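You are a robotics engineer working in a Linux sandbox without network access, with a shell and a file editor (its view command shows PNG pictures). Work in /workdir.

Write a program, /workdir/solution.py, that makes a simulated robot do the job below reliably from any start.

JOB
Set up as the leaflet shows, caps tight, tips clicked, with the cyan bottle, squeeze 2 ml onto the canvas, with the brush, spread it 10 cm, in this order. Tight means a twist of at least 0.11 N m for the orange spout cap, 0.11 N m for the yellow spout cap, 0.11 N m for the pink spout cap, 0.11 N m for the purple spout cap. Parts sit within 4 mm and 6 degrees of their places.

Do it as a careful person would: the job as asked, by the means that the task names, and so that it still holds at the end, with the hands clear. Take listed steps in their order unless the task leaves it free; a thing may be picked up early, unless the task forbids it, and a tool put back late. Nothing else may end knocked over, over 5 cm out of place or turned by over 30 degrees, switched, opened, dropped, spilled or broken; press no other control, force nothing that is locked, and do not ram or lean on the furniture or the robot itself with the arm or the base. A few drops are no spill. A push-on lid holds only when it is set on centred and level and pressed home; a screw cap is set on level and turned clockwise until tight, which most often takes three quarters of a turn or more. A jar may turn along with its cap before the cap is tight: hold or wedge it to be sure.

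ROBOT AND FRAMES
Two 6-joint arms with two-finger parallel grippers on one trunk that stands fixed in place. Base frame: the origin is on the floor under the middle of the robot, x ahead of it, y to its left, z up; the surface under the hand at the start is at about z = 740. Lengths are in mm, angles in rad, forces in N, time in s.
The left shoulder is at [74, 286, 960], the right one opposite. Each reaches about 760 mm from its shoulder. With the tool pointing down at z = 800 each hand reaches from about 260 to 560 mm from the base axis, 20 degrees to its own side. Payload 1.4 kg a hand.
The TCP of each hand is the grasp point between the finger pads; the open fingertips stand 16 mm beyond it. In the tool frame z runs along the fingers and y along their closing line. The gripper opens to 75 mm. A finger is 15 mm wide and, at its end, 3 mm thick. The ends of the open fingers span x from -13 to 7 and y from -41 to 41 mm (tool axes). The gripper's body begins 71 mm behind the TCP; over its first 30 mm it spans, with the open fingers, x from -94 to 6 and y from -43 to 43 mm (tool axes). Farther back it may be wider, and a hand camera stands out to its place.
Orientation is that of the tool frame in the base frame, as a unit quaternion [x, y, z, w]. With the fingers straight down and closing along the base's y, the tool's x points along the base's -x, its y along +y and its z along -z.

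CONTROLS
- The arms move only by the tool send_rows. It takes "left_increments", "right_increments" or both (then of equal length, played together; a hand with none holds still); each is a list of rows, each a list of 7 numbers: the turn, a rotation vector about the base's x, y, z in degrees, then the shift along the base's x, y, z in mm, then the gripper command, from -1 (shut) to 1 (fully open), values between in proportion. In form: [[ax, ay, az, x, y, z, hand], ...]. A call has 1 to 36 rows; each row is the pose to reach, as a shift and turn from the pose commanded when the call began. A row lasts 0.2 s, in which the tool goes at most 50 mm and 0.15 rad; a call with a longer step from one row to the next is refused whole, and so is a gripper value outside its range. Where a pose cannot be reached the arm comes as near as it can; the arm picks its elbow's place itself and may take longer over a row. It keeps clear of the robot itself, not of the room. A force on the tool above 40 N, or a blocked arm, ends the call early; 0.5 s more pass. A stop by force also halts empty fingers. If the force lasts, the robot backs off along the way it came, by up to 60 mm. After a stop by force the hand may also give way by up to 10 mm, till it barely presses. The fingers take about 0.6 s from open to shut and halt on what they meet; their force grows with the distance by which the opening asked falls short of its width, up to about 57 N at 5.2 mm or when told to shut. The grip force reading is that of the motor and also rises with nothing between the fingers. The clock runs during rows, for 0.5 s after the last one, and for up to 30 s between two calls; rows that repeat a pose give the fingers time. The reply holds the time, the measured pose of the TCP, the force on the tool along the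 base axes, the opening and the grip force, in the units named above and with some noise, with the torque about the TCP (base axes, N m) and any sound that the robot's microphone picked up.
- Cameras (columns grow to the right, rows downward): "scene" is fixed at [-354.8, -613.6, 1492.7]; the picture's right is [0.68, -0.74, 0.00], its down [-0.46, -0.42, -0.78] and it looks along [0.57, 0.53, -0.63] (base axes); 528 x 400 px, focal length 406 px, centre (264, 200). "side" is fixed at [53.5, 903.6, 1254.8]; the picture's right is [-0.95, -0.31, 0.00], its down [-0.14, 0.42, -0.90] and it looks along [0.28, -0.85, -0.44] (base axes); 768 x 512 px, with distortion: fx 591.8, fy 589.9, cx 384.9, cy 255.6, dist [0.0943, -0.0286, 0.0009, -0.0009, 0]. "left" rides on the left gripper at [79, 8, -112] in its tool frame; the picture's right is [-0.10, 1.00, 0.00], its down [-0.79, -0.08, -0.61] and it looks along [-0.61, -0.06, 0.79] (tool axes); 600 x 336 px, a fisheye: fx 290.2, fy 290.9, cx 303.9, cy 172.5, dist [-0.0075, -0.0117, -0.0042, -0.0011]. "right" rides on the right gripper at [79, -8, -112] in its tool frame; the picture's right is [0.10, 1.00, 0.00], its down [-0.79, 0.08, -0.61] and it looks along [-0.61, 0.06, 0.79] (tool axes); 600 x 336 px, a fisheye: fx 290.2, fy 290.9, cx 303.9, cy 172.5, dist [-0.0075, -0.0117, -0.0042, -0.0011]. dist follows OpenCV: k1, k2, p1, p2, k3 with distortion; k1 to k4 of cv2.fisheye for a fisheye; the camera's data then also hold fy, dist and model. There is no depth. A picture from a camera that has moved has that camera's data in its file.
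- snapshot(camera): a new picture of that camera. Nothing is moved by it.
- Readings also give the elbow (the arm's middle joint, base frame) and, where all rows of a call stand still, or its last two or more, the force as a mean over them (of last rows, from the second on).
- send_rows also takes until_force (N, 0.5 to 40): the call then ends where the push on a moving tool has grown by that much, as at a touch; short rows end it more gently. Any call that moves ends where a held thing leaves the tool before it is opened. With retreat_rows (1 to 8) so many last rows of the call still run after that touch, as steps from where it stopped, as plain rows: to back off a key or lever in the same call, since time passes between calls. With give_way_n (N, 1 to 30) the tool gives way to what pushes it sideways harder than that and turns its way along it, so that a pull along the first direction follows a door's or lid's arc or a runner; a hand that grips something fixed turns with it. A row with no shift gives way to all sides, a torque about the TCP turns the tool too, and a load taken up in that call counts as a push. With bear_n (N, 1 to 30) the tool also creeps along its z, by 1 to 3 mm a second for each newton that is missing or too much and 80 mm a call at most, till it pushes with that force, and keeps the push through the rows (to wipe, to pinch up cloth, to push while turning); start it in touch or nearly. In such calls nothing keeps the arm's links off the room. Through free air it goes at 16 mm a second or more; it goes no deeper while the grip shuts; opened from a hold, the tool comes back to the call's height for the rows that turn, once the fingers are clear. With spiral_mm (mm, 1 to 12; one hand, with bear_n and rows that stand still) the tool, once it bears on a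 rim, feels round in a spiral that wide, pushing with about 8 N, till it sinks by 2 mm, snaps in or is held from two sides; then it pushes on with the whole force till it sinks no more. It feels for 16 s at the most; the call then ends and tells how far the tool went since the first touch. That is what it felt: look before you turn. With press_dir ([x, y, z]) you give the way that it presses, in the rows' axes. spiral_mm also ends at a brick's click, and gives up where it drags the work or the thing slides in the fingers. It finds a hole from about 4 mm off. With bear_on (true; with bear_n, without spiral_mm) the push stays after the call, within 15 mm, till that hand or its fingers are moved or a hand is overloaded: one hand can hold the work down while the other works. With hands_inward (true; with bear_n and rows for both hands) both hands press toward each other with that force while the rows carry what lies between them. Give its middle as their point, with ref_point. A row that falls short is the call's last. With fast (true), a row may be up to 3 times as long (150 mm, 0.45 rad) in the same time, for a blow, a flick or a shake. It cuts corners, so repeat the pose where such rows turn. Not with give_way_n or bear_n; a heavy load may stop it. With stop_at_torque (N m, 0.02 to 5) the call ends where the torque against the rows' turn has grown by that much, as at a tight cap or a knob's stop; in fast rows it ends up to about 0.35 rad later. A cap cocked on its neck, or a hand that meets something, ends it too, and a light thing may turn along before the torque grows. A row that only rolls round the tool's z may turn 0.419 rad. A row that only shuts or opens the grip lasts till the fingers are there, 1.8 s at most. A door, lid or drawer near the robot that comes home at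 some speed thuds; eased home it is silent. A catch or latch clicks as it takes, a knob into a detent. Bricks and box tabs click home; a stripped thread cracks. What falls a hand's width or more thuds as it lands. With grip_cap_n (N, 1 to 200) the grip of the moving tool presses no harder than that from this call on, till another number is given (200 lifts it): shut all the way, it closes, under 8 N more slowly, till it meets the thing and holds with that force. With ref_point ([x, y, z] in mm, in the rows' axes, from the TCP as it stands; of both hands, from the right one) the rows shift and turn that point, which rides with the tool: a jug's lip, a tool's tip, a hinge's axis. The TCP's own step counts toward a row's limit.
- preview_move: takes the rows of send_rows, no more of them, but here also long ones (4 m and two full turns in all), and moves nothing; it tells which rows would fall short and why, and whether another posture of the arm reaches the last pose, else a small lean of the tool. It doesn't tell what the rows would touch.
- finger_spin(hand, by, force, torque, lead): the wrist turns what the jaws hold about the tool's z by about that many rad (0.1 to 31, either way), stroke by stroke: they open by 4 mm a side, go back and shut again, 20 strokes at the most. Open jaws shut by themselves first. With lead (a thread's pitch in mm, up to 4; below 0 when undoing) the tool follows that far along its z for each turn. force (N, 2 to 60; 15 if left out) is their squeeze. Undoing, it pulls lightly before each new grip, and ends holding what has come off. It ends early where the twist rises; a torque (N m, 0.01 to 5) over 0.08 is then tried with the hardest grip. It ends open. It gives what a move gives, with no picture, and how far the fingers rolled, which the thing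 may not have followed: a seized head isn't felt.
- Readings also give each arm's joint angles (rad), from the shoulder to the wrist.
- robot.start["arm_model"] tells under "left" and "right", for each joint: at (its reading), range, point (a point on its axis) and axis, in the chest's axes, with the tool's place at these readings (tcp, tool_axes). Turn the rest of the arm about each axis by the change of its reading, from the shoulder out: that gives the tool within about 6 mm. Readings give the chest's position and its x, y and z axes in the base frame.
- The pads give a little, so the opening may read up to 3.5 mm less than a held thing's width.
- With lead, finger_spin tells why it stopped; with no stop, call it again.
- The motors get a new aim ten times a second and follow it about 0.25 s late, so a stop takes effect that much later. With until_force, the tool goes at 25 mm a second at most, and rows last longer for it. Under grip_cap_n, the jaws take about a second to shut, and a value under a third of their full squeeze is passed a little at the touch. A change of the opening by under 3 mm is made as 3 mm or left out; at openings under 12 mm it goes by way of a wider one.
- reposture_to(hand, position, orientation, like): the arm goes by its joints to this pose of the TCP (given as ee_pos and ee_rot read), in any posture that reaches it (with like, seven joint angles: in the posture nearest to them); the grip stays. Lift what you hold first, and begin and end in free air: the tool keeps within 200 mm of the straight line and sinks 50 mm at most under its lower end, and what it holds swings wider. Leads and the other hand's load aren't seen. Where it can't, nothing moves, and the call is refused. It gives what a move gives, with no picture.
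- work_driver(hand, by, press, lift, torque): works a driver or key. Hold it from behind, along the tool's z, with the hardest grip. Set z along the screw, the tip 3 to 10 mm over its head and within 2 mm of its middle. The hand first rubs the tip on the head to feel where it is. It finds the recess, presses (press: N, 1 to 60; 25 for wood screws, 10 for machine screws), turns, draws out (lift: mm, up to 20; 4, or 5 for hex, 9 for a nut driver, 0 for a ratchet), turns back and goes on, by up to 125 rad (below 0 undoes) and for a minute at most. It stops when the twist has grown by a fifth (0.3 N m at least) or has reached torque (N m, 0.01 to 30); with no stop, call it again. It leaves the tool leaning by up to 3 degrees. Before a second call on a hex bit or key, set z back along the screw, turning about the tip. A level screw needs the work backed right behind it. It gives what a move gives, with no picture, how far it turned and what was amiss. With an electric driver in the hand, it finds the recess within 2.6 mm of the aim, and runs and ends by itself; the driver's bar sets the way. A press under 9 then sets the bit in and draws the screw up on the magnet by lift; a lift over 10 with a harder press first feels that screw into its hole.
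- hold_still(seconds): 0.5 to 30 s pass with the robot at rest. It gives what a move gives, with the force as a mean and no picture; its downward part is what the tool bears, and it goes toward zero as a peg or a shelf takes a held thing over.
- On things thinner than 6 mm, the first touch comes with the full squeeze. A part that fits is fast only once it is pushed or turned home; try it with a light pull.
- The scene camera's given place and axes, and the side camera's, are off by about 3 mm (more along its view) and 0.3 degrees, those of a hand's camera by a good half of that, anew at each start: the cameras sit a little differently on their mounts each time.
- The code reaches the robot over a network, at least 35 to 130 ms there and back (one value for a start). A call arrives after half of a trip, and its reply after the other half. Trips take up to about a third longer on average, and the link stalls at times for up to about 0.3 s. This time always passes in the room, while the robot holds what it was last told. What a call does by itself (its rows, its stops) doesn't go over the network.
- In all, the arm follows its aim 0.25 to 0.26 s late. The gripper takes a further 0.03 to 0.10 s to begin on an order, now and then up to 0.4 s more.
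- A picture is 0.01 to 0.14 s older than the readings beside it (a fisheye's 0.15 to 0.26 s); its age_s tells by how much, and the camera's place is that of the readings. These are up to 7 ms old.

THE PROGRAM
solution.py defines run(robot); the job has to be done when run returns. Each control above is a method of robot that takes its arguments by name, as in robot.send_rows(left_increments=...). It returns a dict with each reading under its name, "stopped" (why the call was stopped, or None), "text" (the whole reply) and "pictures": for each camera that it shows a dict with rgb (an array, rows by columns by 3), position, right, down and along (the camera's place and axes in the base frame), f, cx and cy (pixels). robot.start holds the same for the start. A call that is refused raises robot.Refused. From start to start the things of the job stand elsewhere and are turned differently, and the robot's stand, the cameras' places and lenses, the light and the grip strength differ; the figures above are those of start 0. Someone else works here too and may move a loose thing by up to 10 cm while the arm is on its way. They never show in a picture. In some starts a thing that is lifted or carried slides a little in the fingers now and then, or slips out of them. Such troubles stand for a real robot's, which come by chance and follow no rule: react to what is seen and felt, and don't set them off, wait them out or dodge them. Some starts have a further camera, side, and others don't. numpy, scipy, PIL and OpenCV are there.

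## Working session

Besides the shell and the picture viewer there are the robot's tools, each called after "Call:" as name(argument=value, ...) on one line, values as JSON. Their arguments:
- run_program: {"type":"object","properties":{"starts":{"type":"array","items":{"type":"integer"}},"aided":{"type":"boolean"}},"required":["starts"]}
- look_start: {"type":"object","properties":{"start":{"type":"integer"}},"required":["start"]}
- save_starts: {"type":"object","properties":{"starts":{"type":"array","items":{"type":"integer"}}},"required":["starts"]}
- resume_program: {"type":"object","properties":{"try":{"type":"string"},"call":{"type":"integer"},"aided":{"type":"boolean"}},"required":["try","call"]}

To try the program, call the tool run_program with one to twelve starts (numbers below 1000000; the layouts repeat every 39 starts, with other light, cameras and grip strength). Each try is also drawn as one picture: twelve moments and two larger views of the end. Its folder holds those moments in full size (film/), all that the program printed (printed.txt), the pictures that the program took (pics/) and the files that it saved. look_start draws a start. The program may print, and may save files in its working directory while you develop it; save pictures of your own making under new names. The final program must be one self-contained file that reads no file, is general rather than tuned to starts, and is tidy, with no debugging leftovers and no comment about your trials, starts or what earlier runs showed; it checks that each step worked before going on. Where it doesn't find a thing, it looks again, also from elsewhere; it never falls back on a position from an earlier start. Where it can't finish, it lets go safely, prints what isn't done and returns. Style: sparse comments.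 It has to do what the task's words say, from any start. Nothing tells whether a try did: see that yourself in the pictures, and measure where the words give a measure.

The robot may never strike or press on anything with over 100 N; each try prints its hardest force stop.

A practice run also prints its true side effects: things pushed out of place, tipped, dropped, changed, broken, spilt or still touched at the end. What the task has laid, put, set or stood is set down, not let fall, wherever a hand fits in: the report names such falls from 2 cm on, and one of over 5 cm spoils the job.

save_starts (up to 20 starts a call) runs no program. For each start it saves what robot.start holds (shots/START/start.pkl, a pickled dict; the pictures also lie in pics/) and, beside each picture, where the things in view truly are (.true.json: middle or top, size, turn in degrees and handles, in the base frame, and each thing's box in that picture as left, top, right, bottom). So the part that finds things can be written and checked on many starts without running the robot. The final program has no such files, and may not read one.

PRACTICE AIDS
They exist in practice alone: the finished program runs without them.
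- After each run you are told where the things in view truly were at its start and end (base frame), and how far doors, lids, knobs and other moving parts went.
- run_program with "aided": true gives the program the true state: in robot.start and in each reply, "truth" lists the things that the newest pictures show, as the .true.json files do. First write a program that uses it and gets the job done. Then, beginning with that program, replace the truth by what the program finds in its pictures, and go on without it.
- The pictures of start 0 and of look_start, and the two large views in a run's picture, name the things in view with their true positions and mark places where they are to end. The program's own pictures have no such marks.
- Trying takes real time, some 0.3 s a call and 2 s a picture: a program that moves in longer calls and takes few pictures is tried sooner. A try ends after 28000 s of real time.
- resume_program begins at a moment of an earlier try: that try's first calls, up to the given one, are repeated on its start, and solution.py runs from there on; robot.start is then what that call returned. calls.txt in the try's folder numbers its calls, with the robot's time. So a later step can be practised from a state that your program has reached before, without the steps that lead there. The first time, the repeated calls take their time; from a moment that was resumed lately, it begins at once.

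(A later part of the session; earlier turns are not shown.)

```bash
cd /workdir/w; cat src/d_arm.py
```

```text
# ---------------------------------------------------------------- moving an arm

STIFFNESS = np.array([80.0, 80.0, 80.0, 10.0, 10.0, 10.0])
FRICTION = np.array([4.5, 11.0, -11.0, 9.0, -5.0, 4.5]) * 1e-3
FINGER_BALLS = np.array([(3.5, 1.5, 14.5, 2), (-4, 1.5, 12.5, 2), (2.5, 2.5, 3, 3), (-12, 2.5, 1, 3), (1.5, 4, -11, 5),
                         (-10, 4, -11, 5), (-22, 3, -12, 5), (-2, 8, -28, 10), (-28, 5, -28, 9), (-7, 13, -50, 16),
                         (-35, 10, -52, 16), (-7, 13, -64, 16), (-55, 10, -64, 18)], float)
HAND_BALLS = np.vstack([np.c_[grid((-12, -44, -76), (-26, 0, 26), [-86]), np.full(9, 23)],
                        [(-44, 0, -115, 36), (-44, 0, -150, 38), (8, 0, -113, 13), (32, 0, -113, 12), (56, 0, -113, 12)]])


class Slipped(Failed):
    """The thing has left the fingers."""


def ramp(length, stride):
    """Shares of a way for successive rows, easing in and out."""
    count = max(int(np.ceil(length / stride)), 1)
    speeds = np.r_[0.5, np.ones(count - 1), 0.5] if count < 3 else np.r_[0.35, 0.7, np.ones(count - 2), 0.65, 0.3]
    return np.cumsum(speeds) / speeds.sum()


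class Arm:
    """One arm. Its joints are springs with friction, so a force is made by aiming them past their goals."""

    def __init__(self, robot, calibration, side):
        self.robot, self.calibration, self.side = robot, calibration, side
        self.read(robot.start)
        self.goal, self.aim, self.opening = self.q, self.q, self.gap
        self.drift, self.trim, self.bias, self.bare_bias = np.zeros((4, 6))
        self.force = np.zeros(3)
        self.held, self.heard = None, ""

    def read(self, reply):
        pose = rigid(reply[self.side + "_ee_pos"], Rotation.from_quat(reply[self.side + "_ee_rot"]).as_matrix())
        self.q = solve_joints(inverse(FEET[self.side]) @ pose)
        self.gap = reply[self.side + "_finger_gap"]

    @property
    def pose(self):
        return self.calibration.tool(self.side, self.q, self.drift, self.trim)

    @property
    def target(self):
        return self.calibration.tool(self.side, self.goal, self.drift, self.trim)

    def motors(self, poses):
        return self.calibration.motors(self.side, poses, self.drift, self.trim)

    def fingers(self):
        """The fingers as a thing that hides others; they are as dark as a hollow."""
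        fingers = Thing("fingers", "fingers", pieces=[Piece(hull, "hollow") for hull in finger_hulls(self.gap)])
        fingers.put(self.pose)
        return fingers

    def balls(self, q, gap, load=True):
        """Centres and radii of balls that cover the fingers, the hand, what it holds, and the arm."""
        frames = links(q + self.calibration.joint_error(self.side, q, 0.0) + self.trim)
        shoulder, elbow, pitch, yaw, tool = (self.calibration.foot(self.side) @ frame for frame in frames)
        finger = FINGER_BALLS + (0, gap / 2, 0, 0)
        hand = np.vstack([np.stack([finger, finger * (1, -1, 1, 1)], 1).reshape(-1, 4), HAND_BALLS,
                          np.r_[self.calibration.mount(self.side)[:3, 3], 18]])
        if load and self.held is not None:
            filling = self.held.balls()
            hand = np.vstack([hand, np.c_[apply(self.held.local, filling[:, :3]), filling[:, 3]]])
        centres = [apply(tool, hand[:, :3]), apply(yaw, [(0, 0, 0), (0, 0, 35)]),
                   apply(pitch, [(0, 0, 0)]), apply(elbow @ turn("y", q[..., 2] - np.pi / 2), grid((0, 60, 120, 180), [0], [50])),
                   apply(shoulder @ turn("y", q[..., 1]), grid([0], [0], (140, 200, 264)))]
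        return np.concatenate(centres, -2), np.r_[hand[:, 3], np.full(10, 45.0)]

    def windup(self, q, force):
        """How far the aims must lead the joints for the tool to exert a force."""
        places = links(q[..., None, :] + np.vstack([np.zeros(6), np.eye(6) * 1e-5]))[-1][..., :3, 3]
        return ((places[..., 1:, :] - places[..., :1, :]) * force[..., None, :]).sum(-1) / 1e-2 / STIFFNESS

    def play(self, path, opening=None, force=None, rest=0, shake=0.0, **options):
        """Goes through joint angles, one set a row; tells whether it got through.

        Opening and force may be given for each row; a single force is built up evenly on the way.
        """
        path, force = np.array(path), self.force if force is None else np.asarray(force, float)
        if joint_room(path).min() < min(joint_room(self.goal), 0) - 0.01:
            raise Failed("a place is out of reach")
        forces = force if force.ndim > 1 else np.linspace(self.force, force, len(path) + 1)[1:]
        openings = np.broadcast_to(self.opening if opening is None else opening, len(path))
        rows = np.c_[path + self.windup(path, forces) + self.bias + shake, openings]
        for q in path:
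            self.drift, self.goal = np.clip(self.drift + (q - self.goal) / 0.0016, -1, 1), q
        self.force = forces[-1]
        return self.send(np.vstack([rows] + [rows[-1]] * rest), **options)

    def send(self, wanted, **options):
        """Sends rows of joint aims and opening, split where a step is too long."""
        rows, last = [], self.aim
        for aim, opening in zip(np.clip(wanted[:, :6], JOINT_LOW - 0.03, JOINT_HIGH + 0.03), wanted[:, 6]):
            step = difference(*links(np.array([aim, last]))[-1])
            count = 1 + int(max(norm(step[:3]) / 47, norm(step[3:]) / 0.14))
            rows += [np.r_[between, opening] for between in np.linspace(last, aim, count + 1)[1:]]
            last = aim
        self.heard = ""
        for part in np.array_split(np.array(rows), 1 + (len(rows) - 1) // 36):
            steps = difference(links(part[:, :6])[-1], links(self.aim)[-1])
            increments = np.c_[steps[:, 3:] / DEG, steps[:, :3], np.clip(part[:, 6] / 37.5 - 1, -1, 1)]
            reply = self.robot.send_rows(**{self.side + "_increments": increments.tolist()}, **options)
            self.read(reply)
            self.aim, self.opening, self.heard = part[-1, :6], part[-1, 6], self.heard + reply["text"].lower()
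            DEV.sent(self, reply, options)  # dev
            if reply["stopped"]:
                self.aim = self.goal = self.q
                self.force = np.zeros(3)
                return False
        return True

    def follow(self, corners, stride=36.0, **options):
        """Goes straight in joint space from corner to corner."""
        corners = np.vstack([self.goal, corners])
        length = np.r_[0, np.cumsum(joint_way(corners[:-1], corners[1:]) + 1e-6)]
        at = ramp(length[-1], stride) * length[-1]
        return self.play(np.stack([np.interp(at, length, c) for c in corners.T], 1), **options)

    def glide(self, pose, stride=12.0, **options):
        """Goes straight to a pose."""
        step = difference(pose, self.target)
        shares = ramp(max(norm(step[:3]), 250 * norm(step[3:])), stride)
        return self.play(self.motors(nudged(self.target, shares[:, None] * step)), **options)

    def wiggle(self, path, amplitudes):
        """Goes along a path with a shake that takes the friction out of the joints."""
        shake = np.outer(np.r_[amplitudes * (-1) ** np.arange(len(path)), 0], FRICTION)
        through = self.play(np.vstack([path, path[-1]]), shake=shake)
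        self.drift = np.zeros(6)
        return through

    def settle(self, pose):
        """Comes to rest at a near pose, and learns from the miss."""
        self.drift = np.zeros(6)
        want = self.motors(pose)
        lead = int(joint_way(self.goal, want) / 10)
        path = np.vstack([np.linspace(self.goal, want, lead + 2)[1:], np.tile(want, (10, 1))])
        if self.wiggle(path, np.r_[np.zeros(lead), np.linspace(2.3, 0.5, 11)]):
            miss = difference(pose, self.pose)
            DEV.note("settle", miss * (1, 1, 1, 1000, 1000, 1000))  # dev
            if norm(miss[:3]) < 20:
                self.bias = self.bias + np.interp(norm(miss[:2]), (0.8, 2.5), (0.3, 0.8)) * (want - self.q)

    def grip(self, opening, squeeze=None):
        return self.send(np.r_[self.aim, opening][None], **({} if squeeze is None else {"grip_cap_n": squeeze}))


def joint_way(a, b):
    """About how far the hand goes between two sets of joint angles."""
    return norm((a - b) * (450, 400, 350, 330, 330, 300))
```

```bash
cd /workdir/w; cat src/e_world.py
```

```text
# ---------------------------------------------------------------- what is known of the room

PARKED = {"left": np.array([0.35, 0.0, 1.6, 1.25, 0.0, 0.0]), "right": np.array([-0.15, 0.0, 1.6, 1.25, 0.0, 0.0])}
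SURVEY = {"left": [(290, 90, 960, -35, -5), (290, 240, 960, -20, -8), (280, 380, 960, 10, -8), (420, 250, 960, -60, 25),
                   (380, 160, 940, -10, 15)],
          "right": [(290, -90, 975, 35, -3), (280, -270, 975, 20, -5), (270, -400, 975, -10, -5), (440, -320, 975, 0, 12),
                    (430, -230, 975, 65, 25), (400, -160, 975, 10, 15)]}


def postures():
    """Many tool poses from the arm's foot, from which to choose one to look from."""
    q = np.random.default_rng(2).uniform((-1.3, -0.6, 0.6, -0.6, -1.1, -1.6), (1.3, 1.3, 2.4, 1.45, 1.1, 1.6), (150000, 6))
    tools = links(q[joint_room(q) > 0.06])[-1]
    return tools[(tools[:, 0, 3] > 130) & (np.abs(tools[:, 2, 3] - 50) < 150) & (tools[:, 2, 2] < -0.3)]


POSTURES = postures()


def crowding(clearance):
    return np.where(clearance > 0, (7 / (np.abs(clearance) + 1.5)) ** 2, np.inf)


class World:
    """The arms, the things, and the ways of looking at them and of moving among them."""

    def __init__(self, robot):
        self.robot, self.calibration = robot, Calibration()
        self.arms = [Arm(robot, self.calibration, side) for side in FEET]
        self.tray = Thing("tray", "tray")
        self.tray.put(self.calibration.tray())
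        self.canvas, self.brush = Thing("canvas", "canvas", "marble"), Thing("brush", "brush", "orange")
        self.cyan, self.cup = Thing("cyan bottle", "squeeze bottle", "teal"), Thing("drip cup", "cup", "hollow")
        self.risers = [Thing("riser", "riser", "sky") for _ in FRAMES]
        self.bottles, self.caps, self.tips = ([Thing(f"{colour} {kind}", kind, colour) for colour in COLOURS]
                                              for kind in ("bottle", "cap", "tip"))
        self.things = [self.canvas, self.brush, *self.risers, self.cyan, *self.bottles, self.cup, *self.caps, *self.tips]
        self.fixtures = [self.tray]
        self.plate = Thing("base plate", "room", pieces=[block((-90, 172), (-445, 445), (790, 862))])
        self.plate.put(np.eye(4))
        self.room = [self.plate]
        self.white = {}

    def other(self, arm):
        return self.arms[arm is self.arms[0]]

    def solids(self, *without):
        return [thing for thing in self.fixtures + self.things if thing.local is not None
                and not any(thing is left or thing.rides_on(left) for left in without)]

    def standing(self, *without):
        """What may hide a thing in a picture."""
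        return ([thing for thing in self.solids(*without) if thing in self.fixtures or not thing.lost]
                + [arm.fingers() for arm in self.arms])

    def on_table(self, place):
        x, y = apply(inverse(self.tray.pose), place)[0, :2]
        return -215 < x < 340 and abs(y) < 700 and not (-80 < x < 175 and abs(y) < 170)

    # Looking

    def look(self, arm):
        """Takes a picture and learns from the tray in it where the camera is."""
        picture = self.robot.snapshot(camera=arm.side)["pictures"][arm.side]
        arm.q = solve_joints(inverse(FEET[arm.side]) @ View.stated_pose(picture) @ inverse(MOUNTS[arm.side]))
        view = View(picture, *self.calibration.expect(arm.side, arm.q, arm.drift))
        view.arm, view.q, view.drift = arm, arm.q, arm.drift
        view.clear &= 1 - view.silhouette(finger_hulls(arm.gap), 3, self.calibration.mount(arm.side))
        centres, radii = (rows[2 * len(FINGER_BALLS):] for rows in self.other(arm).balls(self.other(arm).q, 0, False))
        for pixel, size in zip(view.project(centres), radii / norm(centres - view.eye) * view.focal[0]):
            cv2.circle(view.clear, tuple(map(int, pixel)), int(1.1 * size) + 2, 0, -1)
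        view.white = self.white.get(arm.side, view.white)
        view.placed = self.place_view(view)
        if view.placed:
            arm.trim = self.calibration.trim(arm.side, arm.q, arm.drift, view.pose)
            if arm.side not in self.white and view.balance(apply(self.tray.pose, BARE_TABLE)):
                self.white[arm.side] = view.white
        else:
            view.pose = arm.pose @ self.calibration.mount(arm.side)
            view.doubt = spread(0.7, 0.15)
        DEV.viewed(self, view)  # dev
        return view

    def place_view(self, view):
        """Fits a view to the tray, which may have slid; tells whether that worked."""
        calibration, tray, state = self.calibration, self.tray.pose, (view.arm.side, view.q, view.drift)
        hidden = view.silhouette([hull for thing in self.solids() + [self.other(view.arm).fingers()]
                                  if thing is not self.tray and norm(thing.pose[:2, 3] - view.eye[:2]) < 700 for hull in thing.hulls()], 2)
        saved = calibration.covariance.copy()
        best = None
        for slide in (0, 4, 50):
            calibration.loosen_tray(slide, slide / 5)
            view.pose, view.doubt = calibration.expect(*state)
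            vague = view.doubt.diagonal()[:3].max() > 3 ** 2 or view.doubt.diagonal()[3:].max() > (0.7 * DEG) ** 2
            start = None
            if view.doubt.diagonal()[:3].max() > 12 ** 2 or view.doubt.diagonal()[3:].max() > (1.2 * DEG) ** 2:
                start = nudged(view.pose, search(lambda x: tray_match(view, tray, nudged(view.pose, x), hidden), view.doubt))
            fit = fit_camera(view, tray, start, hidden, (8, 5, 3, 2) if vague else (5, 3, 2))
            if fit is None:
                break
            step = difference(fit[0], view.pose)
            surprise = step @ np.linalg.solve(view.doubt, step)
            DEV.note("tray", slide, fit[3], surprise, step * (1, 1, 1, 57.3, 57.3, 57.3))  # dev
            if fit[3] > (0.7 if slide > 10 else 0.55) and surprise < 25:
                best = fit
                break
        if best is None:
            calibration.covariance = saved
            view.pose, view.doubt = calibration.expect(*state)
            return False
        view.doubt = np.linalg.inv(np.linalg.inv(view.doubt) + best[1]) + spread(0.15, 0.03)
        view.pose = calibration.learn(*state, *best[:3])
        self.tray.put(calibration.tray())
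        return True

    def level_of(self, thing):
        return TABLE + 50 if thing is self.canvas else TABLE

    def seek(self, thing, views, within=np.inf):
        """Searches the views for a thing, near its last place if asked; tells whether it was found."""
        others = self.standing(thing)

        def allowed(place):
            return (self.on_table(place) and (thing.local is None or norm(place - thing.pose[:3, 3]) < within)
                    and all(other.distance(place[None] + (0, 0, 8))[0] > 4 for other in others))

        found = find(thing, views, self.level_of(thing), others, allowed)
        DEV.note("seek", thing.name, found and (round(float(found[0]), 2), found[1][:3, 3]))  # dev
        if found is None or found[0] < thing.convincing:
            return False
        thing.put(found[1])
        thing.doubt, thing.lost = found[2], False
        return True

    def refit(self, thing, view, slide=4.0):
        """Measures a standing thing anew. Gives None if it is out of sight, else whether it is there."""
        others = self.standing(thing)
        pose, doubt = fit_thing(thing, thing.pose, resting(thing, slide), [view], others)
        score, count = likeness(thing, pose, [view], others)
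        DEV.note("refit", thing.name, score, count, difference(pose, thing.pose) * (1, 1, 1, 57.3, 57.3, 57.3), np.sqrt(doubt.diagonal()[:2]))  # dev
        if count < 10:
            return None
        if score < thing.convincing:
            return False
        thing.put(pose, thing.carrier)
        thing.doubt, thing.lost = doubt, False
        return True

    def gauge(self, doubts, views):
        """Measures things together with the cameras; each has its own doubt against what carries it."""
        things = list(doubts)
        owners = things + [view.arm for view in views]
        poses = [thing.pose for thing in things] + [view.pose for view in views]
        chain = np.eye(6 * len(owners)).reshape(len(owners), 6, -1)
        for i, thing in enumerate(things):
            if thing.carrier in owners:
                j = owners.index(thing.carrier)
                chain[i] += lever(poses[i][:3, 3] - poses[j][:3, 3]) @ chain[j]
                if j >= len(things):
                    poses[i] = poses[j] @ inverse(self.calibration.mount(thing.carrier.side)) @ thing.local
        chain = chain.reshape(6 * len(owners), -1)
        doubt = chain @ block_diag(*doubts.values(), *(view.doubt for view in views)) @ chain.T
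        found, covariance = adjust(things, poses[:len(things)], doubt, views, self.standing())
        for i, owner in enumerate(owners): DEV.note("   gauge", getattr(owner, "name", None) or owner.side, difference(found[i], poses[i]) * D6, np.sqrt(covariance.diagonal()[6 * i:6 * i + 6]) * D6)  # dev
        for view, pose in zip(views, found[len(things):]):
            view.pose, view.arm.trim = pose, self.calibration.trim(view.arm.side, view.q, view.drift, pose)
        for thing, pose in zip(things, found):
            thing.put(pose, thing.carrier)
        for view in views: DEV.draw(self, view, "gauge", things)  # dev

    def look_both(self, arm):
        """A view from the other hand and one from this one, both placed against the tray as it is now."""
        first, tray = self.look(self.other(arm)), self.tray.pose
        second = self.look(arm)
        if first.placed:
            first.pose = self.tray.pose @ inverse(tray) @ first.pose
        return [first, second]

    def review(self, view):
        """Checks the loose things in a view and follows those that have been moved."""
        for thing in self.things:
            if thing.carrier is None and not thing.lost and norm(thing.pose[:3, 3] - view.eye) < 480:
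                score, count = likeness(thing, thing.pose, [view], self.standing(thing))
                if count >= 16 and score < 0.6 * thing.convincing and self.refit(thing, view) is False:
                    thing.lost = True
        for thing in self.things:
            if thing.lost:
                self.seek(thing, [view], 140)

    def viewpoints(self, arm, middle, without, floor, across=False):
        """Joint angles from which the hand's camera has a free sight of a place, the best first.

        It looks from above, or else across the other camera's line of sight.
        """
        partner, mount = self.other(arm), self.calibration.mount(arm.side)
        tools = np.vstack([arm.target[None], self.calibration.foot(arm.side) @ POSTURES])
        x, y, z = apply(inverse(tools @ mount), middle)[:, 0].T
        good = (np.abs(x) < 0.8 * z) & (y > -0.42 * z) & (y * z < 0.6 * x ** 2 - 0.25 * z ** 2) & (z > 170)
        good &= tools[:, 2, 3] > floor
        q, eyes, aside = arm.motors(tools[good]), (tools[good] @ mount)[:, :3, 3], (x / z)[good]
        reach = norm(eyes - middle)
        rays = (middle - eyes) / reach[:, None]
        way = joint_way(q, arm.goal)
        cost = reach / 100 + np.abs(aside) + way / 400 + (way > 5) + 0.25 * (q[:, 4:] ** 2).sum(1)
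        if across:
            sight = middle - (partner.pose @ self.calibration.mount(partner.side))[:3, 3]
            cost += 2.5 / (norm(np.cross(rays, sight / norm(sight))) + 0.01) + 4 * (rays[:, 2] + 0.5) ** 2
        else:
            cost += 4 * (1 + rays[:, 2])
        centres, radii = partner.balls(partner.q, partner.gap, False)
        along = (centres - middle) @ rays.T
        gaps = np.sqrt(np.maximum(norm(centres - middle)[:, None] ** 2 - np.minimum(along, 0) ** 2, 0)) - radii[:, None]
        cost += np.interp(gaps.min(0), (-3, 4, 12), (6, 1, 0))
        best = np.argsort(np.where(joint_room(q) > 0.03, cost, np.inf))[:400]
        q, eyes, cost = q[best], eyes[best], cost[best]
        rays, reach = rays[best], reach[best]  # dev
        for other in self.solids(*self.arms, *without):
            for piece in other.pieces:
                cost += 5 * pierces(piece, apply(inverse(other.pose), middle)[0], apply(inverse(other.pose), eyes), 4.0, False)
        roomy = self.clearance(arm, q, 30, partner=across or partner.held is not None) > 20 if len(q) else []
        DEV.note("   viewpoints", arm.side, across, len(q), np.sum(roomy), np.sort(cost[roomy])[:3], rays[roomy][cost[roomy].argmin()] if np.any(roomy) else "", reach[roomy][cost[roomy].argmin()] if np.any(roomy) else "")  # dev
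        return q[roomy][np.argsort(cost[roomy])]

    def look_at(self, arm, thing, floor=TABLE + 185):
        """Looks at a thing from above, with the other hand if this one cannot."""
        for arm in arm, self.other(arm):
            choices = self.viewpoints(arm, apply(thing.pose, thing.middle)[0], (thing,), floor)
            if len(choices):
                break
        else:
            raise Failed(f"the {thing.name} cannot be looked at")
        self.travel(arm, choices[0], 10 if arm.held is None else None)
        view = self.look(arm)
        self.review(view)
        return view

    def watch(self, worker, middle, without, across=True):
        """Brings the free hand's camera to where it sees what the working hand does at a place."""
        arm = self.other(worker)
        choices = self.viewpoints(arm, middle, without, TABLE + 130, across)
        if len(choices):
            self.travel(arm, choices[0], 10, insist=False)
        return len(choices) > 0

    def survey(self):
        """Calibrates both hands on the tray and finds all things."""
        views = []
        for arm in self.arms:
            self.go(arm, PARKED[arm.side], 10, 0)
        for arm in self.arms:
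            for x, y, z, azimuth, tilt in SURVEY[arm.side]:
                self.go(arm, arm.motors(hand_pose((x, y, z), azimuth * DEG, tilt * DEG)))
                views.append(self.look(arm))
            self.go(arm, PARKED[arm.side], rest=0)
        if len(self.white) < 2:
            raise Failed("the tray was not found")
        for view in views:
            view.white, view.cache = self.white[view.arm.side], {}
            view.pose, view.doubt = self.calibration.expect(view.arm.side, view.q, view.drift)
            fit = fit_camera(view, self.tray.pose)
            if fit is not None and fit[3] > 0.55:
                view.pose = fit[0]
        for thing in self.things:
            self.seek(thing, views)
        self.furnish()
        DEV.surveyed(self, views)  # dev

    def furnish(self):
        """Adds the canvas's stand, the wall and the room that the leaflet may take."""
        tray = self.tray.pose
        deepest = max([apply(inverse(tray), thing.pose[:3, 3])[0, 0] for thing in self.things if not thing.lost] + [155])
        wedges = [Piece([(x + dx, y, TABLE + z) for y in ys for dx, z in ((0, 0), (125, 280), (300, 0), (300, 280))])
                  for x, ys in ((183, (-190, 300)), (deepest + 35, (-360, -190)))]
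        behind = Thing("leaflet", "room", pieces=wedges + [block((-300, 500), (-800, -720), (TABLE, 1400))])
        behind.put(tray)
        self.room = [self.plate, behind]
        if not self.canvas.lost:
            stand = Thing("stand", "stand")
            stand.put(self.canvas.pose @ shift(0, 0, -50))
            self.fixtures = [self.tray, stand]

    # Moving

    def clearance(self, arm, q, gap, without=(), load=True, partner=True):
        """The least distance between the arm and the room, for each set of joint angles."""
        centres, radii = arm.balls(q, gap, load)
        above = centres[..., 2] - radii - TABLE
        # The fingertips may go right down to the table.
        above[..., :8] += 12
        least = above.min(-1)
        low, high = centres.min((0, 1)) - 90, centres.max((0, 1)) + 90
        for thing in self.solids(arm, *without) + self.room:
            middle = apply(thing.pose, thing.middle)[0]
            if norm(middle - np.clip(middle, low, high)) < thing.radius:
                least = np.minimum(least, (thing.distance(centres) - radii).min(-1))
        if partner:
            there, sizes = self.other(arm).balls(self.other(arm).q, self.other(arm).gap)
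            apart = cdist(centres.reshape(-1, 3), there[18:]) - sizes[18:]
            least = np.minimum(least, (apart.min(1).reshape(centres.shape[:2]) - radii).min(-1) - 30)
        return least

    def route(self, arm, goal, gap, upright):
        """A short and roomy way in joint space: its cost beyond that of the straight way, and its corners."""
        ends = np.array([arm.goal, goal])
        poses = self.calibration.tool(arm.side, ends)
        inward = (FEET[arm.side][:3, 3] - poses[:, :3, 3]) * (1, 1, 0)
        inward /= norm(inward)[:, None]
        rng = np.random.default_rng(1)
        lifts = grid((0, 35, 80, 130), (0, 35, 80, 130))
        plain = np.zeros((len(lifts), 2, 3))
        plain[..., 2] = lifts
        varied = rng.uniform(0, 120, (40, 2, 1)) * inward + rng.uniform((-25, -25, 20), (25, 25, 220), (40, 2, 3))
        best = np.inf, None
        for offsets in (plain, varied):
            vias = np.clip(arm.motors(shift(*np.moveaxis(offsets, -1, 0)) @ poses), JOINT_LOW + 0.02, JOINT_HIGH - 0.02)
            for pair in vias:
                corners = np.vstack([ends[0], pair, ends[1]])
                length = np.r_[0, np.cumsum(joint_way(corners[:-1], corners[1:]) + 1e-6)]
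                if length[-1] / 100 > best[0]:
                    continue
                at = np.linspace(0, length[-1], 3 + int(length[-1] / 22))[1:-1]
                q = np.stack([np.interp(at, length, c) for c in corners.T], 1)
                allowance = np.clip(18 - 0.3 * np.minimum(at, length[-1] - at), 0, None)
                cost = length[-1] / 100 + 3 * crowding(self.clearance(arm, q, gap) - 10 + allowance).max()
                if upright:
                    cost += (lean(self.calibration.tool(arm.side, q) @ arm.held.local).max() / (14 * DEG)) ** 4
                if cost < best[0]:
                    best = cost, corners[1:]
            if best[0] < joint_way(*ends) / 100 + 4:
                break
        return best[0] - joint_way(*ends) / 100, best[1]

    def travel(self, arm, goal, opening=None, upright=None, insist=True, rest=1):
        """Takes an arm to joint angles. With `insist`, the other arm is parked if it is in the way."""
        if joint_way(arm.goal, goal) < 5:
            return
        other, gap = self.other(arm), max(arm.gap, opening or 0)
        upright = arm.held is not None if upright is None else upright
        insist = insist and other.held is None and joint_way(other.goal, PARKED[other.side]) > 20
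        crowded = insist and self.clearance(arm, goal[None], gap, [self.tray, *self.things])[0] < 25
        cost, corners = (np.inf, None) if crowded else self.route(arm, goal, gap, upright)
        if insist and cost > 6:
            self.travel(other, PARKED[other.side], insist=False, rest=0)
            cost, corners = self.route(arm, goal, gap, upright)
        if corners is None:
            raise Failed("no free way for the arm")
        self.go(arm, corners, opening, rest)

    def go(self, arm, corners, opening=None, rest=1):
        arm.trim = np.zeros(6)
        if not arm.follow(corners, 40.0 if arm.held is None else 30.0, opening=opening, rest=rest):
            raise Failed("the arm was stopped on its way")
```

```bash
cd /workdir/w; cat src/f_hands.py src/g_job.py
```

```text
# ---------------------------------------------------------------- picking up and setting down

# Width between the fingers, height of their lowest corner, squeeze, weight.
GRIPS = {"riser": (35.5, 46.0, 25.0, 0.1), "bottle": (23.6, 97.0, 30.0, 1.0), "cap": (32.0, 2.5, 30.0, 0.0),
         "tip": (13.0, 6.5, 200.0, 0.0), "cup": (47.5, 42.0, 6.0, 0.1), "squeeze bottle": (42.0, 50.0, 5.0, 1.0),
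         "canvas": (18.0, 0.0, 200.0, 1.0), "brush": (19.0, 1.5, 200.0, 0.2)}
TILTS = np.array([-16, -8, 0, 8, 16, 24, 31, 37, 42, 46, 50, 55, 60, 66, 72]) * DEG
RISE = 32.0


def holds_of(thing, tilts=TILTS):
    """Tool poses in a thing's frame, one for each tilt."""
    height = GRIPS[thing.kind][1] + 5.5 * (np.abs(np.sin(tilts)) + np.cos(tilts))
    return hand_pose(np.outer(height, (0, 0, 1)), 0.0, tilts) @ shift(0, 0, -11)


def spins_of(thing):
    return turn("z", np.arange(thing.fold) * 2 * np.pi / thing.fold)


def clear_of(thing, tool, share=1.0):
    """Where the open hand comes from and goes back to: above the thing, or behind it if it is taken from the side."""
    if thing.kind in ("squeeze bottle", "canvas"):
        return tool @ shift(0, 0, -48 * share)
    return shift(0, 0, RISE * share) @ tool


class Site:
    """Where a thing is to go: a pose on a carrier, entered from above by some depth and maybe pressed home."""

    def __init__(self, carrier, local, depth=0.0, snap=0.0):
        self.carrier, self.local, self.depth, self.snap = carrier, local, depth, snap

    @property
    def pose(self):
        return self.local if self.carrier is None else self.carrier.pose @ self.local


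class Hands(World):
    """Takes things from place to place."""

    # Planning

    def rate_way(self, arm, tools, gap, without, load=False):
        """The cost of going through tool poses; their first axis runs along the way."""
        q = arm.motors(tools)
        room = joint_room(q).min(0)
        good, cost = room > 0.0, np.full(room.shape, np.inf)
        if good.any():
            clearance = self.clearance(arm, q[:, good].reshape(-1, 6), gap, without, load, False)
            cost[good] = (crowding(clearance.reshape(len(q), -1).min(0) - 1) + (0.12 / (room[good] + 0.02)) ** 2
                          + 0.25 * (q[0, good, 4:] ** 2).sum(-1))
        return cost

    def rate(self, arm, thing, site, holds):
        """The cost of working on a thing at a site, for each hold and each spin of the thing."""
        tools = site.pose @ spins_of(thing) @ holds[:, None]
        way = np.array([tools, clear_of(thing, tools, 0.7), shift(0, 0, RISE + site.depth) @ tools])
        return self.rate_way(arm, way, GRIPS[thing.kind][0] + 14, (thing,)) + (np.pi - lean(tools)) ** 2

    def spots(self, thing, count):
        """Free places on the table that both arms can reach."""
        places = apply(self.tray.pose, grid(np.arange(-170, 130, 30), np.arange(-390, 391, 30), [TABLE]))
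        free = np.min([other.distance(places + (0, 0, height)) for other in self.solids(thing) + self.room for height in (8, 50)], 0)
        reach = np.max([norm(places[:, :2] - foot[:2, 3]) for foot in FEET.values()], 0)
        cost = crowding((free - 28) / 3) + (reach / 480) ** 6
        chosen = []
        while len(chosen) < count and np.isfinite(cost.min()):
            chosen.append(places[cost.argmin()])
            cost[norm(places - chosen[-1]) < 55] = np.inf
        return chosen

    def leg(self, thing, start, end):
        """The best way for one arm to take a thing from site to site: (cost, arm, hold)."""
        holds, best = holds_of(thing), (np.inf, None, None)
        for arm in self.arms:
            there = self.rate(arm, thing, end, holds).min(1)
            if there.min() < best[0]:
                cost = self.rate(arm, thing, start, holds) + there[:, None]
                tilt, spin = np.unravel_index(cost.argmin(), cost.shape)
                if cost.min() < best[0]:
                    best = cost.min(), arm, spins_of(thing)[spin] @ holds[tilt]
        return best

    def plan(self, thing, site):
        """The next move of a thing toward its site, straight or by way of a stop: (cost, arm, hold, site)."""
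        start = Site(None, thing.pose)
        best = *self.leg(thing, start, site), site
        for place in self.spots(thing, 5) if best[0] > 10 else ():
            for angle in (0, 30, 60) if thing.fold == 4 else (0,):
                stop = Site(None, shift(*place) @ turn("z", angle * DEG))
                cost, arm, hold = self.leg(thing, start, stop)
                if cost + 6 < best[0]:
                    cost += 6 + self.leg(thing, stop, site)[0]
                    best = (cost, arm, hold, stop) if cost < best[0] else best
        DEV.note("plan", thing.name, best[0], best[1] and best[1].side, "direct" if best[3] is site else best[3].pose[:2, 3], best[1] and 180 - lean(best[2]) / DEG)  # dev
        return best

    # Measuring

    def in_hand(self, arm, slide):
        """The doubt of a held thing, which can slide and swing between the pads."""
        axes = np.kron(np.eye(2), arm.pose[:3, :3]) @ lever(arm.held.local[:3, 3] - (0, 0, 11))
        return axes @ spread((slide, 0.7, slide), (0.4, slide, 0.4)) @ axes.T

    def stack(self, thing):
        """The doubts of a thing in the rack and of those under it, the lowest first."""
        if thing is None or thing is self.tray:
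            return {}
        own = spread((1.2, 1.2, 0.3), (0.1, 0.1, 0.01)) if thing.carrier is self.tray else spread(0.2, (0.2, 0.2, 0.01))
        return {**self.stack(thing.carrier), thing: own}

    def measure(self, arm, site, watched, slide):
        """Measures how the held thing lies in the hand and where it is against its site."""
        thing = arm.held
        views = self.look_both(arm) if watched else [self.look(arm)]
        self.gauge({**self.stack(site.carrier), thing: self.in_hand(arm, slide)}, views)
        score, count = likeness(thing, thing.pose, views, self.standing())
        DEV.note("measured", thing.name, score, count, difference(thing.pose, site.pose)[:3], "lean", lean(thing.pose) / DEG)  # dev

    # Acting

    def pick(self, arm, thing, hold):
        width, _, squeeze, weight = GRIPS[thing.kind]
        self.travel(arm, arm.motors(clear_of(thing, thing.pose @ hold)), width + 14)
        view = self.look(arm)
        there = self.refit(thing, view, max(1.5, np.sqrt(thing.doubt[:2, :2].trace())))
        DEV.draw(self, view, "pick", [thing])  # dev
        if there is False:
            thing.lost = True
            raise Failed(f"the {thing.name} is no longer there")
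        tool = thing.pose @ hold
        arm.settle(clear_of(thing, tool, 0.19))
        arm.glide(clear_of(thing, tool, -0.07), 4.0)
        DEV.note("at grasp", difference(tool, arm.pose)[:3])  # dev
        arm.grip(0, squeeze)
        if abs(arm.gap - width + 1) > 4:
            arm.grip(width + 14)
            arm.glide(clear_of(thing, arm.target))
            thing.lost = True
            raise Failed(f"the fingers missed the {thing.name}")
        offset = (inverse(tool) @ arm.pose)[:3, 3]
        thing.carrier, thing.local, arm.held = arm, shift(-offset[0], 0, -offset[2]) @ inverse(hold), thing
        arm.bare_bias = arm.bias
        arm.glide(shift(0, 0, RISE) @ arm.target, force=(0, 0, weight))

    def bring(self, arm, site):
        """Carries the held thing above its site; gives the tool's pose as a function of the thing's place there."""
        thing = arm.held
        cost = self.rate(arm, thing, site, inverse(thing.local)[None])[0]
        if np.isinf(cost.min()):
            raise Failed(f"the {thing.name} cannot be brought to its place")
        spin = spins_of(thing)[cost.argmin()]

        def tool(height, x=0.0, y=0.0):
            return shift(x, y, height) @ site.pose @ spin @ inverse(thing.local)

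        self.travel(arm, arm.motors(tool(site.depth + 24)))
        return tool

    def line_up(self, arm, site, tool, watched):
        for _ in range(4):
            arm.settle(tool(site.depth + 6))
            self.measure(arm, site, watched, 1.0)
            if norm(difference(arm.pose, tool(0))[:2]) < 1.8:
                break

    def enter(self, arm, site, tool, radius):
        """Lowers the held thing lightly into the site, circling if a radius is given; tells whether it went in."""
        row = np.arange(22 if radius else 12)
        height = np.interp(row, (1, 9), (site.depth + 5, max(site.depth - 12, -3)))
        circle = np.interp(row, (5, 10, 16, 20), (0, 0.6, 1, 0)) * radius * np.exp(0.9j * row)
        arm.wiggle(arm.motors(tool(height, circle.real, circle.imag)), np.interp(row, (0, len(row) - 4, len(row)), (1.2, 1.3, 0.4)))
        height = difference(arm.pose, tool(0))[2]
        DEV.note("entered", radius, difference(arm.pose, tool(0))[:3])  # dev
        return height < max(site.depth - 7, (site.depth + site.snap) / 2)

    def click(self, arm, tool):
        """Presses a push fit home, harder each time, till it is heard."""
        for press in (14, 22, 28):
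            share = np.r_[np.linspace(0, 1, 7)[1:], 1, 1, np.linspace(1, 0, 5)[1:]]
            arm.play(arm.motors(tool(-share * press / 8)), force=np.outer(share, (0, 0, -press)), rest=1)
            DEV.note("pressed", press, difference(arm.pose, tool(0)) * D6)  # dev
            if "click" in arm.heard:
                return True
        return False

    def release(self, arm, pose, carrier):
        thing, arm.held = arm.held, None
        thing.put(pose, carrier)
        thing.doubt = resting(thing, 2.0)
        arm.grip(GRIPS[thing.kind][0] + 12)
        arm.bias = arm.bare_bias
        arm.glide(clear_of(thing, arm.target), force=np.zeros(3))

    def set_down(self, arm, site):
        thing = arm.held
        tool = self.bring(arm, site)
        watched = site.depth > 0 and self.watch(arm, site.pose[:3, 3] + (0, 0, site.depth + 18), (site.carrier,))
        self.measure(arm, site, watched, 2.0)
        for radius in (0, 1.8, 3.0, 4.0) if site.depth else ():
            self.line_up(arm, site, tool, watched)
            if self.enter(arm, site, tool, radius) and (not site.snap or self.click(arm, tool)):
                break
            arm.glide(tool(site.depth + 8))
        else:
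            if site.depth:
                raise Failed(f"the {thing.name} does not go into its place")
            arm.settle(tool(6))
        arm.glide(tool(-3), 5.0, force=(0, 0, -1), rest=1)
        DEV.note("down", difference(arm.pose, tool(0)) * D6)  # dev
        self.calibration.loosen_tray(0.5, 0.1)
        pose = thing.pose
        place = site.pose[:3, 3] if site.depth else (*pose[:2, 3], site.pose[2, 3])
        self.release(arm, shift(*place) @ turn("z", heading(pose)), site.carrier)
        if watched:
            views = self.look_both(arm)
            self.gauge({**self.stack(site.carrier), thing: spread((1.5, 1.5, 2.5), (1.5, 1.5, 3 if thing.fold < 5 else 0.01))}, views)
            DEV.note("PLACED", thing.name, likeness(thing, thing.pose, views, self.standing()), difference(thing.pose, site.pose) * D6)  # dev
            thing.put(shift(*thing.pose[:2, 3], site.pose[2, 3]) @ turn("z", heading(thing.pose)), site.carrier)

    def hunt(self, thing):
        if thing.local is None or not self.seek(thing, [self.look_at(self.nearest(thing), thing)], 140):
            raise Failed(f"the {thing.name} was not found")

    def nearest(self, thing):
        return min(self.arms, key=lambda arm: norm(FEET[arm.side][:3, 3] - thing.pose[:3, 3]))

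    def locate(self, thing, accuracy):
        """Makes sure of a loose thing's place."""
        if not thing.lost and thing.doubt[:2, :2].trace() > accuracy ** 2:
            thing.lost = self.refit(thing, self.look_at(self.nearest(thing), thing)) is False
        if thing.lost:
            self.hunt(thing)

    def move(self, thing, site):
        for _ in range(6):
            try:
                self.locate(thing, 1.0 if thing.kind == "tip" else 2.0)
                _, arm, hold, end = self.plan(thing, site)
                if arm is None:
                    raise Failed(f"the {thing.name} cannot be reached")
                self.pick(arm, thing, hold)
            except Failed as trouble:
                DEV.note("TROUBLE", trouble)  # dev
                continue
            self.set_down(arm, end)
            if end is site:
                return
        raise Failed(f"the {thing.name} is not in its place")


# ---------------------------------------------------------------- the job

CAP_START, CAP_SEAT, PITCH = 103.3, 97.3, 3.0
CANVAS_LEVEL = MAT + 60.5


def canvas_holds():
    """Level tool poses in the canvas's frame that pinch its edge."""
    edges = [(side * 65, y, 90 + side * 90) for y in np.arange(-112, 113, 16) for side in (1, -1)]
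    edges += [(x, side * 125, -90 * side) for x in np.arange(-48, 49, 8) for side in (1, -1)]
    x, y, azimuth, roll = np.array([(x, y, azimuth + swing, roll) for x, y, azimuth in edges
                                    for swing in range(-55, 56, 5) for roll in (90, -90)]).T
    return hand_pose(np.c_[x, y, np.full(len(x), 8.6)], azimuth * DEG, np.pi / 2) @ turn("z", roll * DEG)


def dipped(tool, angle, pivot=None):
    """Points a level tool downward by an angle, about the middle of its pads or another pivot."""
    pivot = apply(tool, (0, 0, 8))[..., 0, :] if pivot is None else pivot
    return swung(tool, pivot, np.cross((0, 0, 1), tool[..., :3, 2]) * np.asarray(angle)[..., None])


class Job(Hands):
    def place_risers(self):
        waiting = list(self.risers)
        for x, y in FRAMES:
            site = Site(self.tray, shift(x, y, MAT), 5.0)
            riser = min(waiting, key=lambda riser: self.leg(riser, Site(None, riser.pose), site)[0])
            self.move(riser, site)
            waiting.remove(riser)

    def least_dip(self, arm, pose, holds):
        """For each hold on the canvas, how far the hand must point downward to reach it, and at what further cost."""
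        dips, costs = np.full((2, len(holds)), np.inf)
        for dip in np.array([0, 3, 5, 7, 10, 13, 16, 20, 24, 28]) * DEG:
            left = np.isinf(dips)
            tools = dipped(pose @ holds[left], dip)
            cost = self.rate_way(arm, np.array([tools, tools @ shift(0, 0, -35), shift(0, 0, 35) @ tools]), 36, (self.canvas,))
            dips[left], costs[left] = np.where(cost < 9, dip, np.inf), cost
        return dips, costs

    def place_canvas(self):
        canvas, arm = self.canvas, self.nearest(self.canvas)
        self.refit(canvas, self.look_at(arm, canvas, TABLE + 230))
        site = Site(self.tray, shift(0, 0, CANVAS_LEVEL))
        holds = canvas_holds()
        body = np.vstack([HAND_BALLS, np.r_[MOUNTS[arm.side][:3, 3], 18]])
        holds = holds[(canvas.distance(apply(holds, body[:, :3]), np.eye(4)) - body[:, 3]).min(1) > 10]
        end_dips, end_costs = self.least_dip(arm, site.pose, holds)
        holds, end_dips, end_costs = (rows[np.isfinite(end_dips)] for rows in (holds, end_dips, end_costs))
        dips, costs = self.least_dip(arm, canvas.pose, holds)
        best = (costs + end_costs + (0.4 * dips + end_dips) / DEG).argmin()
        hold, dip, end_dip = holds[best], dips[best], end_dips[best]
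        DEV.note("canvas hold", hold[:2, 3], np.arctan2(hold[1, 2], hold[0, 2]) / DEG, hold[2, 1], dip / DEG, end_dip / DEG, costs[best], end_costs[best])  # dev

        tool = dipped(canvas.pose @ hold, dip)
        self.travel(arm, arm.motors(clear_of(canvas, tool)), 44)
        DEV.draw(self, self.look(arm), "canvas pick", [canvas])  # dev
        arm.settle(clear_of(canvas, tool, 0.6))
        arm.wiggle(arm.motors(tool @ shift(0, 0, np.linspace(-24, 0, 8))), np.linspace(1.3, 0.6, 8))
        DEV.note("at grasp", difference(tool, arm.pose) * D6)  # dev
        DEV.draw(self, self.look(arm), "canvas pick", [canvas])  # dev
        arm.grip(0, 200)
        DEV.note("gripped", difference(tool, arm.pose) * D6)  # dev
        canvas.carrier, canvas.local, arm.held, arm.bare_bias = arm, inverse(hold), canvas, arm.bias
        sunk = self.level_of(canvas) - apply(arm.target @ canvas.local, canvas.points)[:, 2].min()
        arm.glide(shift(0, 0, sunk + 25) @ arm.target, force=(0, 0, GRIPS["canvas"][3]))

        def level():
            return site.pose @ inverse(canvas.local)

        corners = apply(self.tray.pose, grid((-58, 58), (-121, 121), [CANVAS_LEVEL]))
        pivot = corners[(corners @ level()[:3, 2]).argmax()]
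        self.travel(arm, arm.motors(shift(0, 0, 30) @ dipped(level(), end_dip, pivot)), upright=False)
        self.watch(arm, apply(canvas.pose, canvas.middle)[0], (), False)
        self.measure(arm, site, True, 3.0)
        DEV.save(self, "canvas_held")  # dev
        for _ in range(3):
            tool = shift(0, 0, 8) @ dipped(level(), end_dip, pivot)
            arm.settle(tool)
            self.measure(arm, site, True, 1.0)
            miss = difference(arm.pose, shift(0, 0, 8) @ dipped(level(), end_dip, pivot))
            DEV.note("canvas miss", miss * D6)  # dev
            if norm(miss[:2]) < 1.5:
                break
        arm.wiggle(arm.motors(shift(0, 0, np.linspace(7, -2, 7)) @ dipped(level(), end_dip, pivot)), np.linspace(1.2, 0.6, 7))
        DEV.note("touched", difference(arm.pose, dipped(level(), end_dip, pivot)) * D6)  # dev
        DEV.draw(self, self.look(self.other(arm)), "touched", [canvas])  # dev
        share = np.linspace(0, 1, 11)[1:]
        tools = dipped(dipped(level(), end_dip * (1 - share), pivot) , end_dip * share)
        arm.held, arm.bias = None, arm.bare_bias
        arm.play(arm.motors(tools), np.interp(share, (0, 0.3, 0.6, 1), (13, 21, 27, 36)), np.zeros(3), rest=1)
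        canvas.put(site.pose, self.tray)
        DEV.draw(self, self.look(self.other(arm)), "lowered", [canvas])  # dev
        arm.glide(clear_of(canvas, arm.target), 8.0)
        view = self.look(self.other(arm))
        self.gauge({canvas: spread((3, 3, 0.5), (0.3, 0.3, 2))}, [view])
        DEV.note("PLACED canvas", difference(canvas.pose, site.pose) * D6)  # dev

    def place_bottle(self, k):
        self.move(self.bottles[k], Site(self.tray, shift(*HOLES[k], MAT), RACK_TOP - MAT))

    def sweep(self, cap):
        """The best arm and hold for turning a cap, and the angles between which the hand can swing about it."""
        holds, best = holds_of(cap), (-np.inf,)
        seat = Site(cap.carrier, shift(0, 0, CAP_SEAT), -12)
        for arm in self.arms:
            for hold, tilt, free in zip(holds, TILTS, self.rate(arm, cap, seat, holds) < 9):
                for first in np.flatnonzero(free & ~np.roll(free, 1)):
                    span = 10 * (np.roll(free, -first).argmin() - 1)
                    merit = np.log(min(span, 170) + 1) - 1.5 * tilt ** 2
                    if merit > best[0]:
                        best = merit, arm, hold, 10 * first * DEG, (10 * first + span) * DEG
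        if len(best) < 2 or best[3] == best[4]:
            raise Failed(f"the {cap.name} cannot be turned")
        DEV.note("sweep", best[1].side, 180 - lean(best[2]) / DEG, best[3] / DEG, best[4] / DEG)  # dev
        return best[1:]

    def cap_height(self, arm, cap):
        self.gauge({**self.stack(cap.carrier), cap: spread((0.3, 0.3, 2.5), (0.5, 0.5, 0.01))}, [self.look(arm)])
        cap.local = shift(0, 0, cap.local[2, 3])
        DEV.note("cap height", cap.local[2, 3])  # dev
        return cap.local[2, 3]

    def stroke(self, arm, tool, start, end, press, hard):
        """Grips the cap, turns it while pressing the bottle down so that it stays, lets go and swings back."""
        count = int(np.ceil(abs(end - start) / 0.11))
        if hard:
            angles, loads = np.linspace(start, end, 11), np.interp(np.arange(11), (0, 2, 6, 7, 10), (0, 0.5, 1, 1, 0))
        else:
            angles, loads = np.r_[start, start, np.linspace(start, end, count + 1), end, end], np.r_[0, 0.6, np.ones(count + 1), 0.4, 0]
        back = end + (start - end) * ramp(abs(end - start), 0.125)
        openings = np.r_[np.zeros(len(angles) + 1), np.full(len(back) + 1, 45)]
        angles, loads = np.r_[angles, end, end, back], press * np.r_[loads, np.zeros(len(back) + 2)]
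        return arm.play(arm.motors(tool(angles, -loads / 6)), openings, np.outer(loads, (0, 0, -1)), grip_cap_n=200)

    def screw(self, cap):
        arm, hold, low, high = self.sweep(cap)
        base = cap.carrier.pose

        def tool(angle, height=0.0):
            return shift(*cap.pose[:3, 3]) @ shift(0, 0, height) @ turn("z", heading(base) + angle) @ hold

        self.travel(arm, arm.motors(tool(high, 24)), 45)
        self.look(arm)
        arm.settle(tool(high, 1))
        for _ in range(4):
            needed = (self.cap_height(arm, cap) - CAP_SEAT) / PITCH * 2 * np.pi
            if needed < 0.8:
                break
            for _ in range(int(np.ceil(min(needed + 0.8, 8) / (high - low)))):
                self.stroke(arm, tool, high, low, 8, False)
                cap.local = shift(0, 0, max(cap.local[2, 3] - PITCH * (high - low) / (2 * np.pi), CAP_SEAT))
            self.calibration.loosen_tray(1.0, 0.2)
        DEV.truth(self, cap)  # dev
        middle, half = (low + high) / 2, min((high - low) / 2, 22 * DEG)
        arm.play(arm.motors(tool(np.linspace(high, middle + half, 2 + int((high - middle - half) / 0.12)))))
        for _ in range(3):
            self.stroke(arm, tool, middle + half, middle - half, 24, True)
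            DEV.truth(self, cap)  # dev
        self.cap_height(arm, cap)
        cap.local = shift(0, 0, CAP_SEAT)
        arm.glide(tool(middle + half, RISE))

    def fit_cap(self, k):
        self.move(self.caps[k], Site(self.bottles[k], shift(0, 0, CAP_START), 110 - CAP_START))
        DEV.save(self, f"cap_on{k}")  # dev
        self.screw(self.caps[k])

    def fit_tip(self, k):
        self.move(self.tips[k], Site(self.caps[k], shift(0, 0, 27), 13, 6))

    def place_cup(self):
        self.move(self.cup, Site(self.tray, shift(*HOLES[4], MAT), RACK_TOP - MAT))
```

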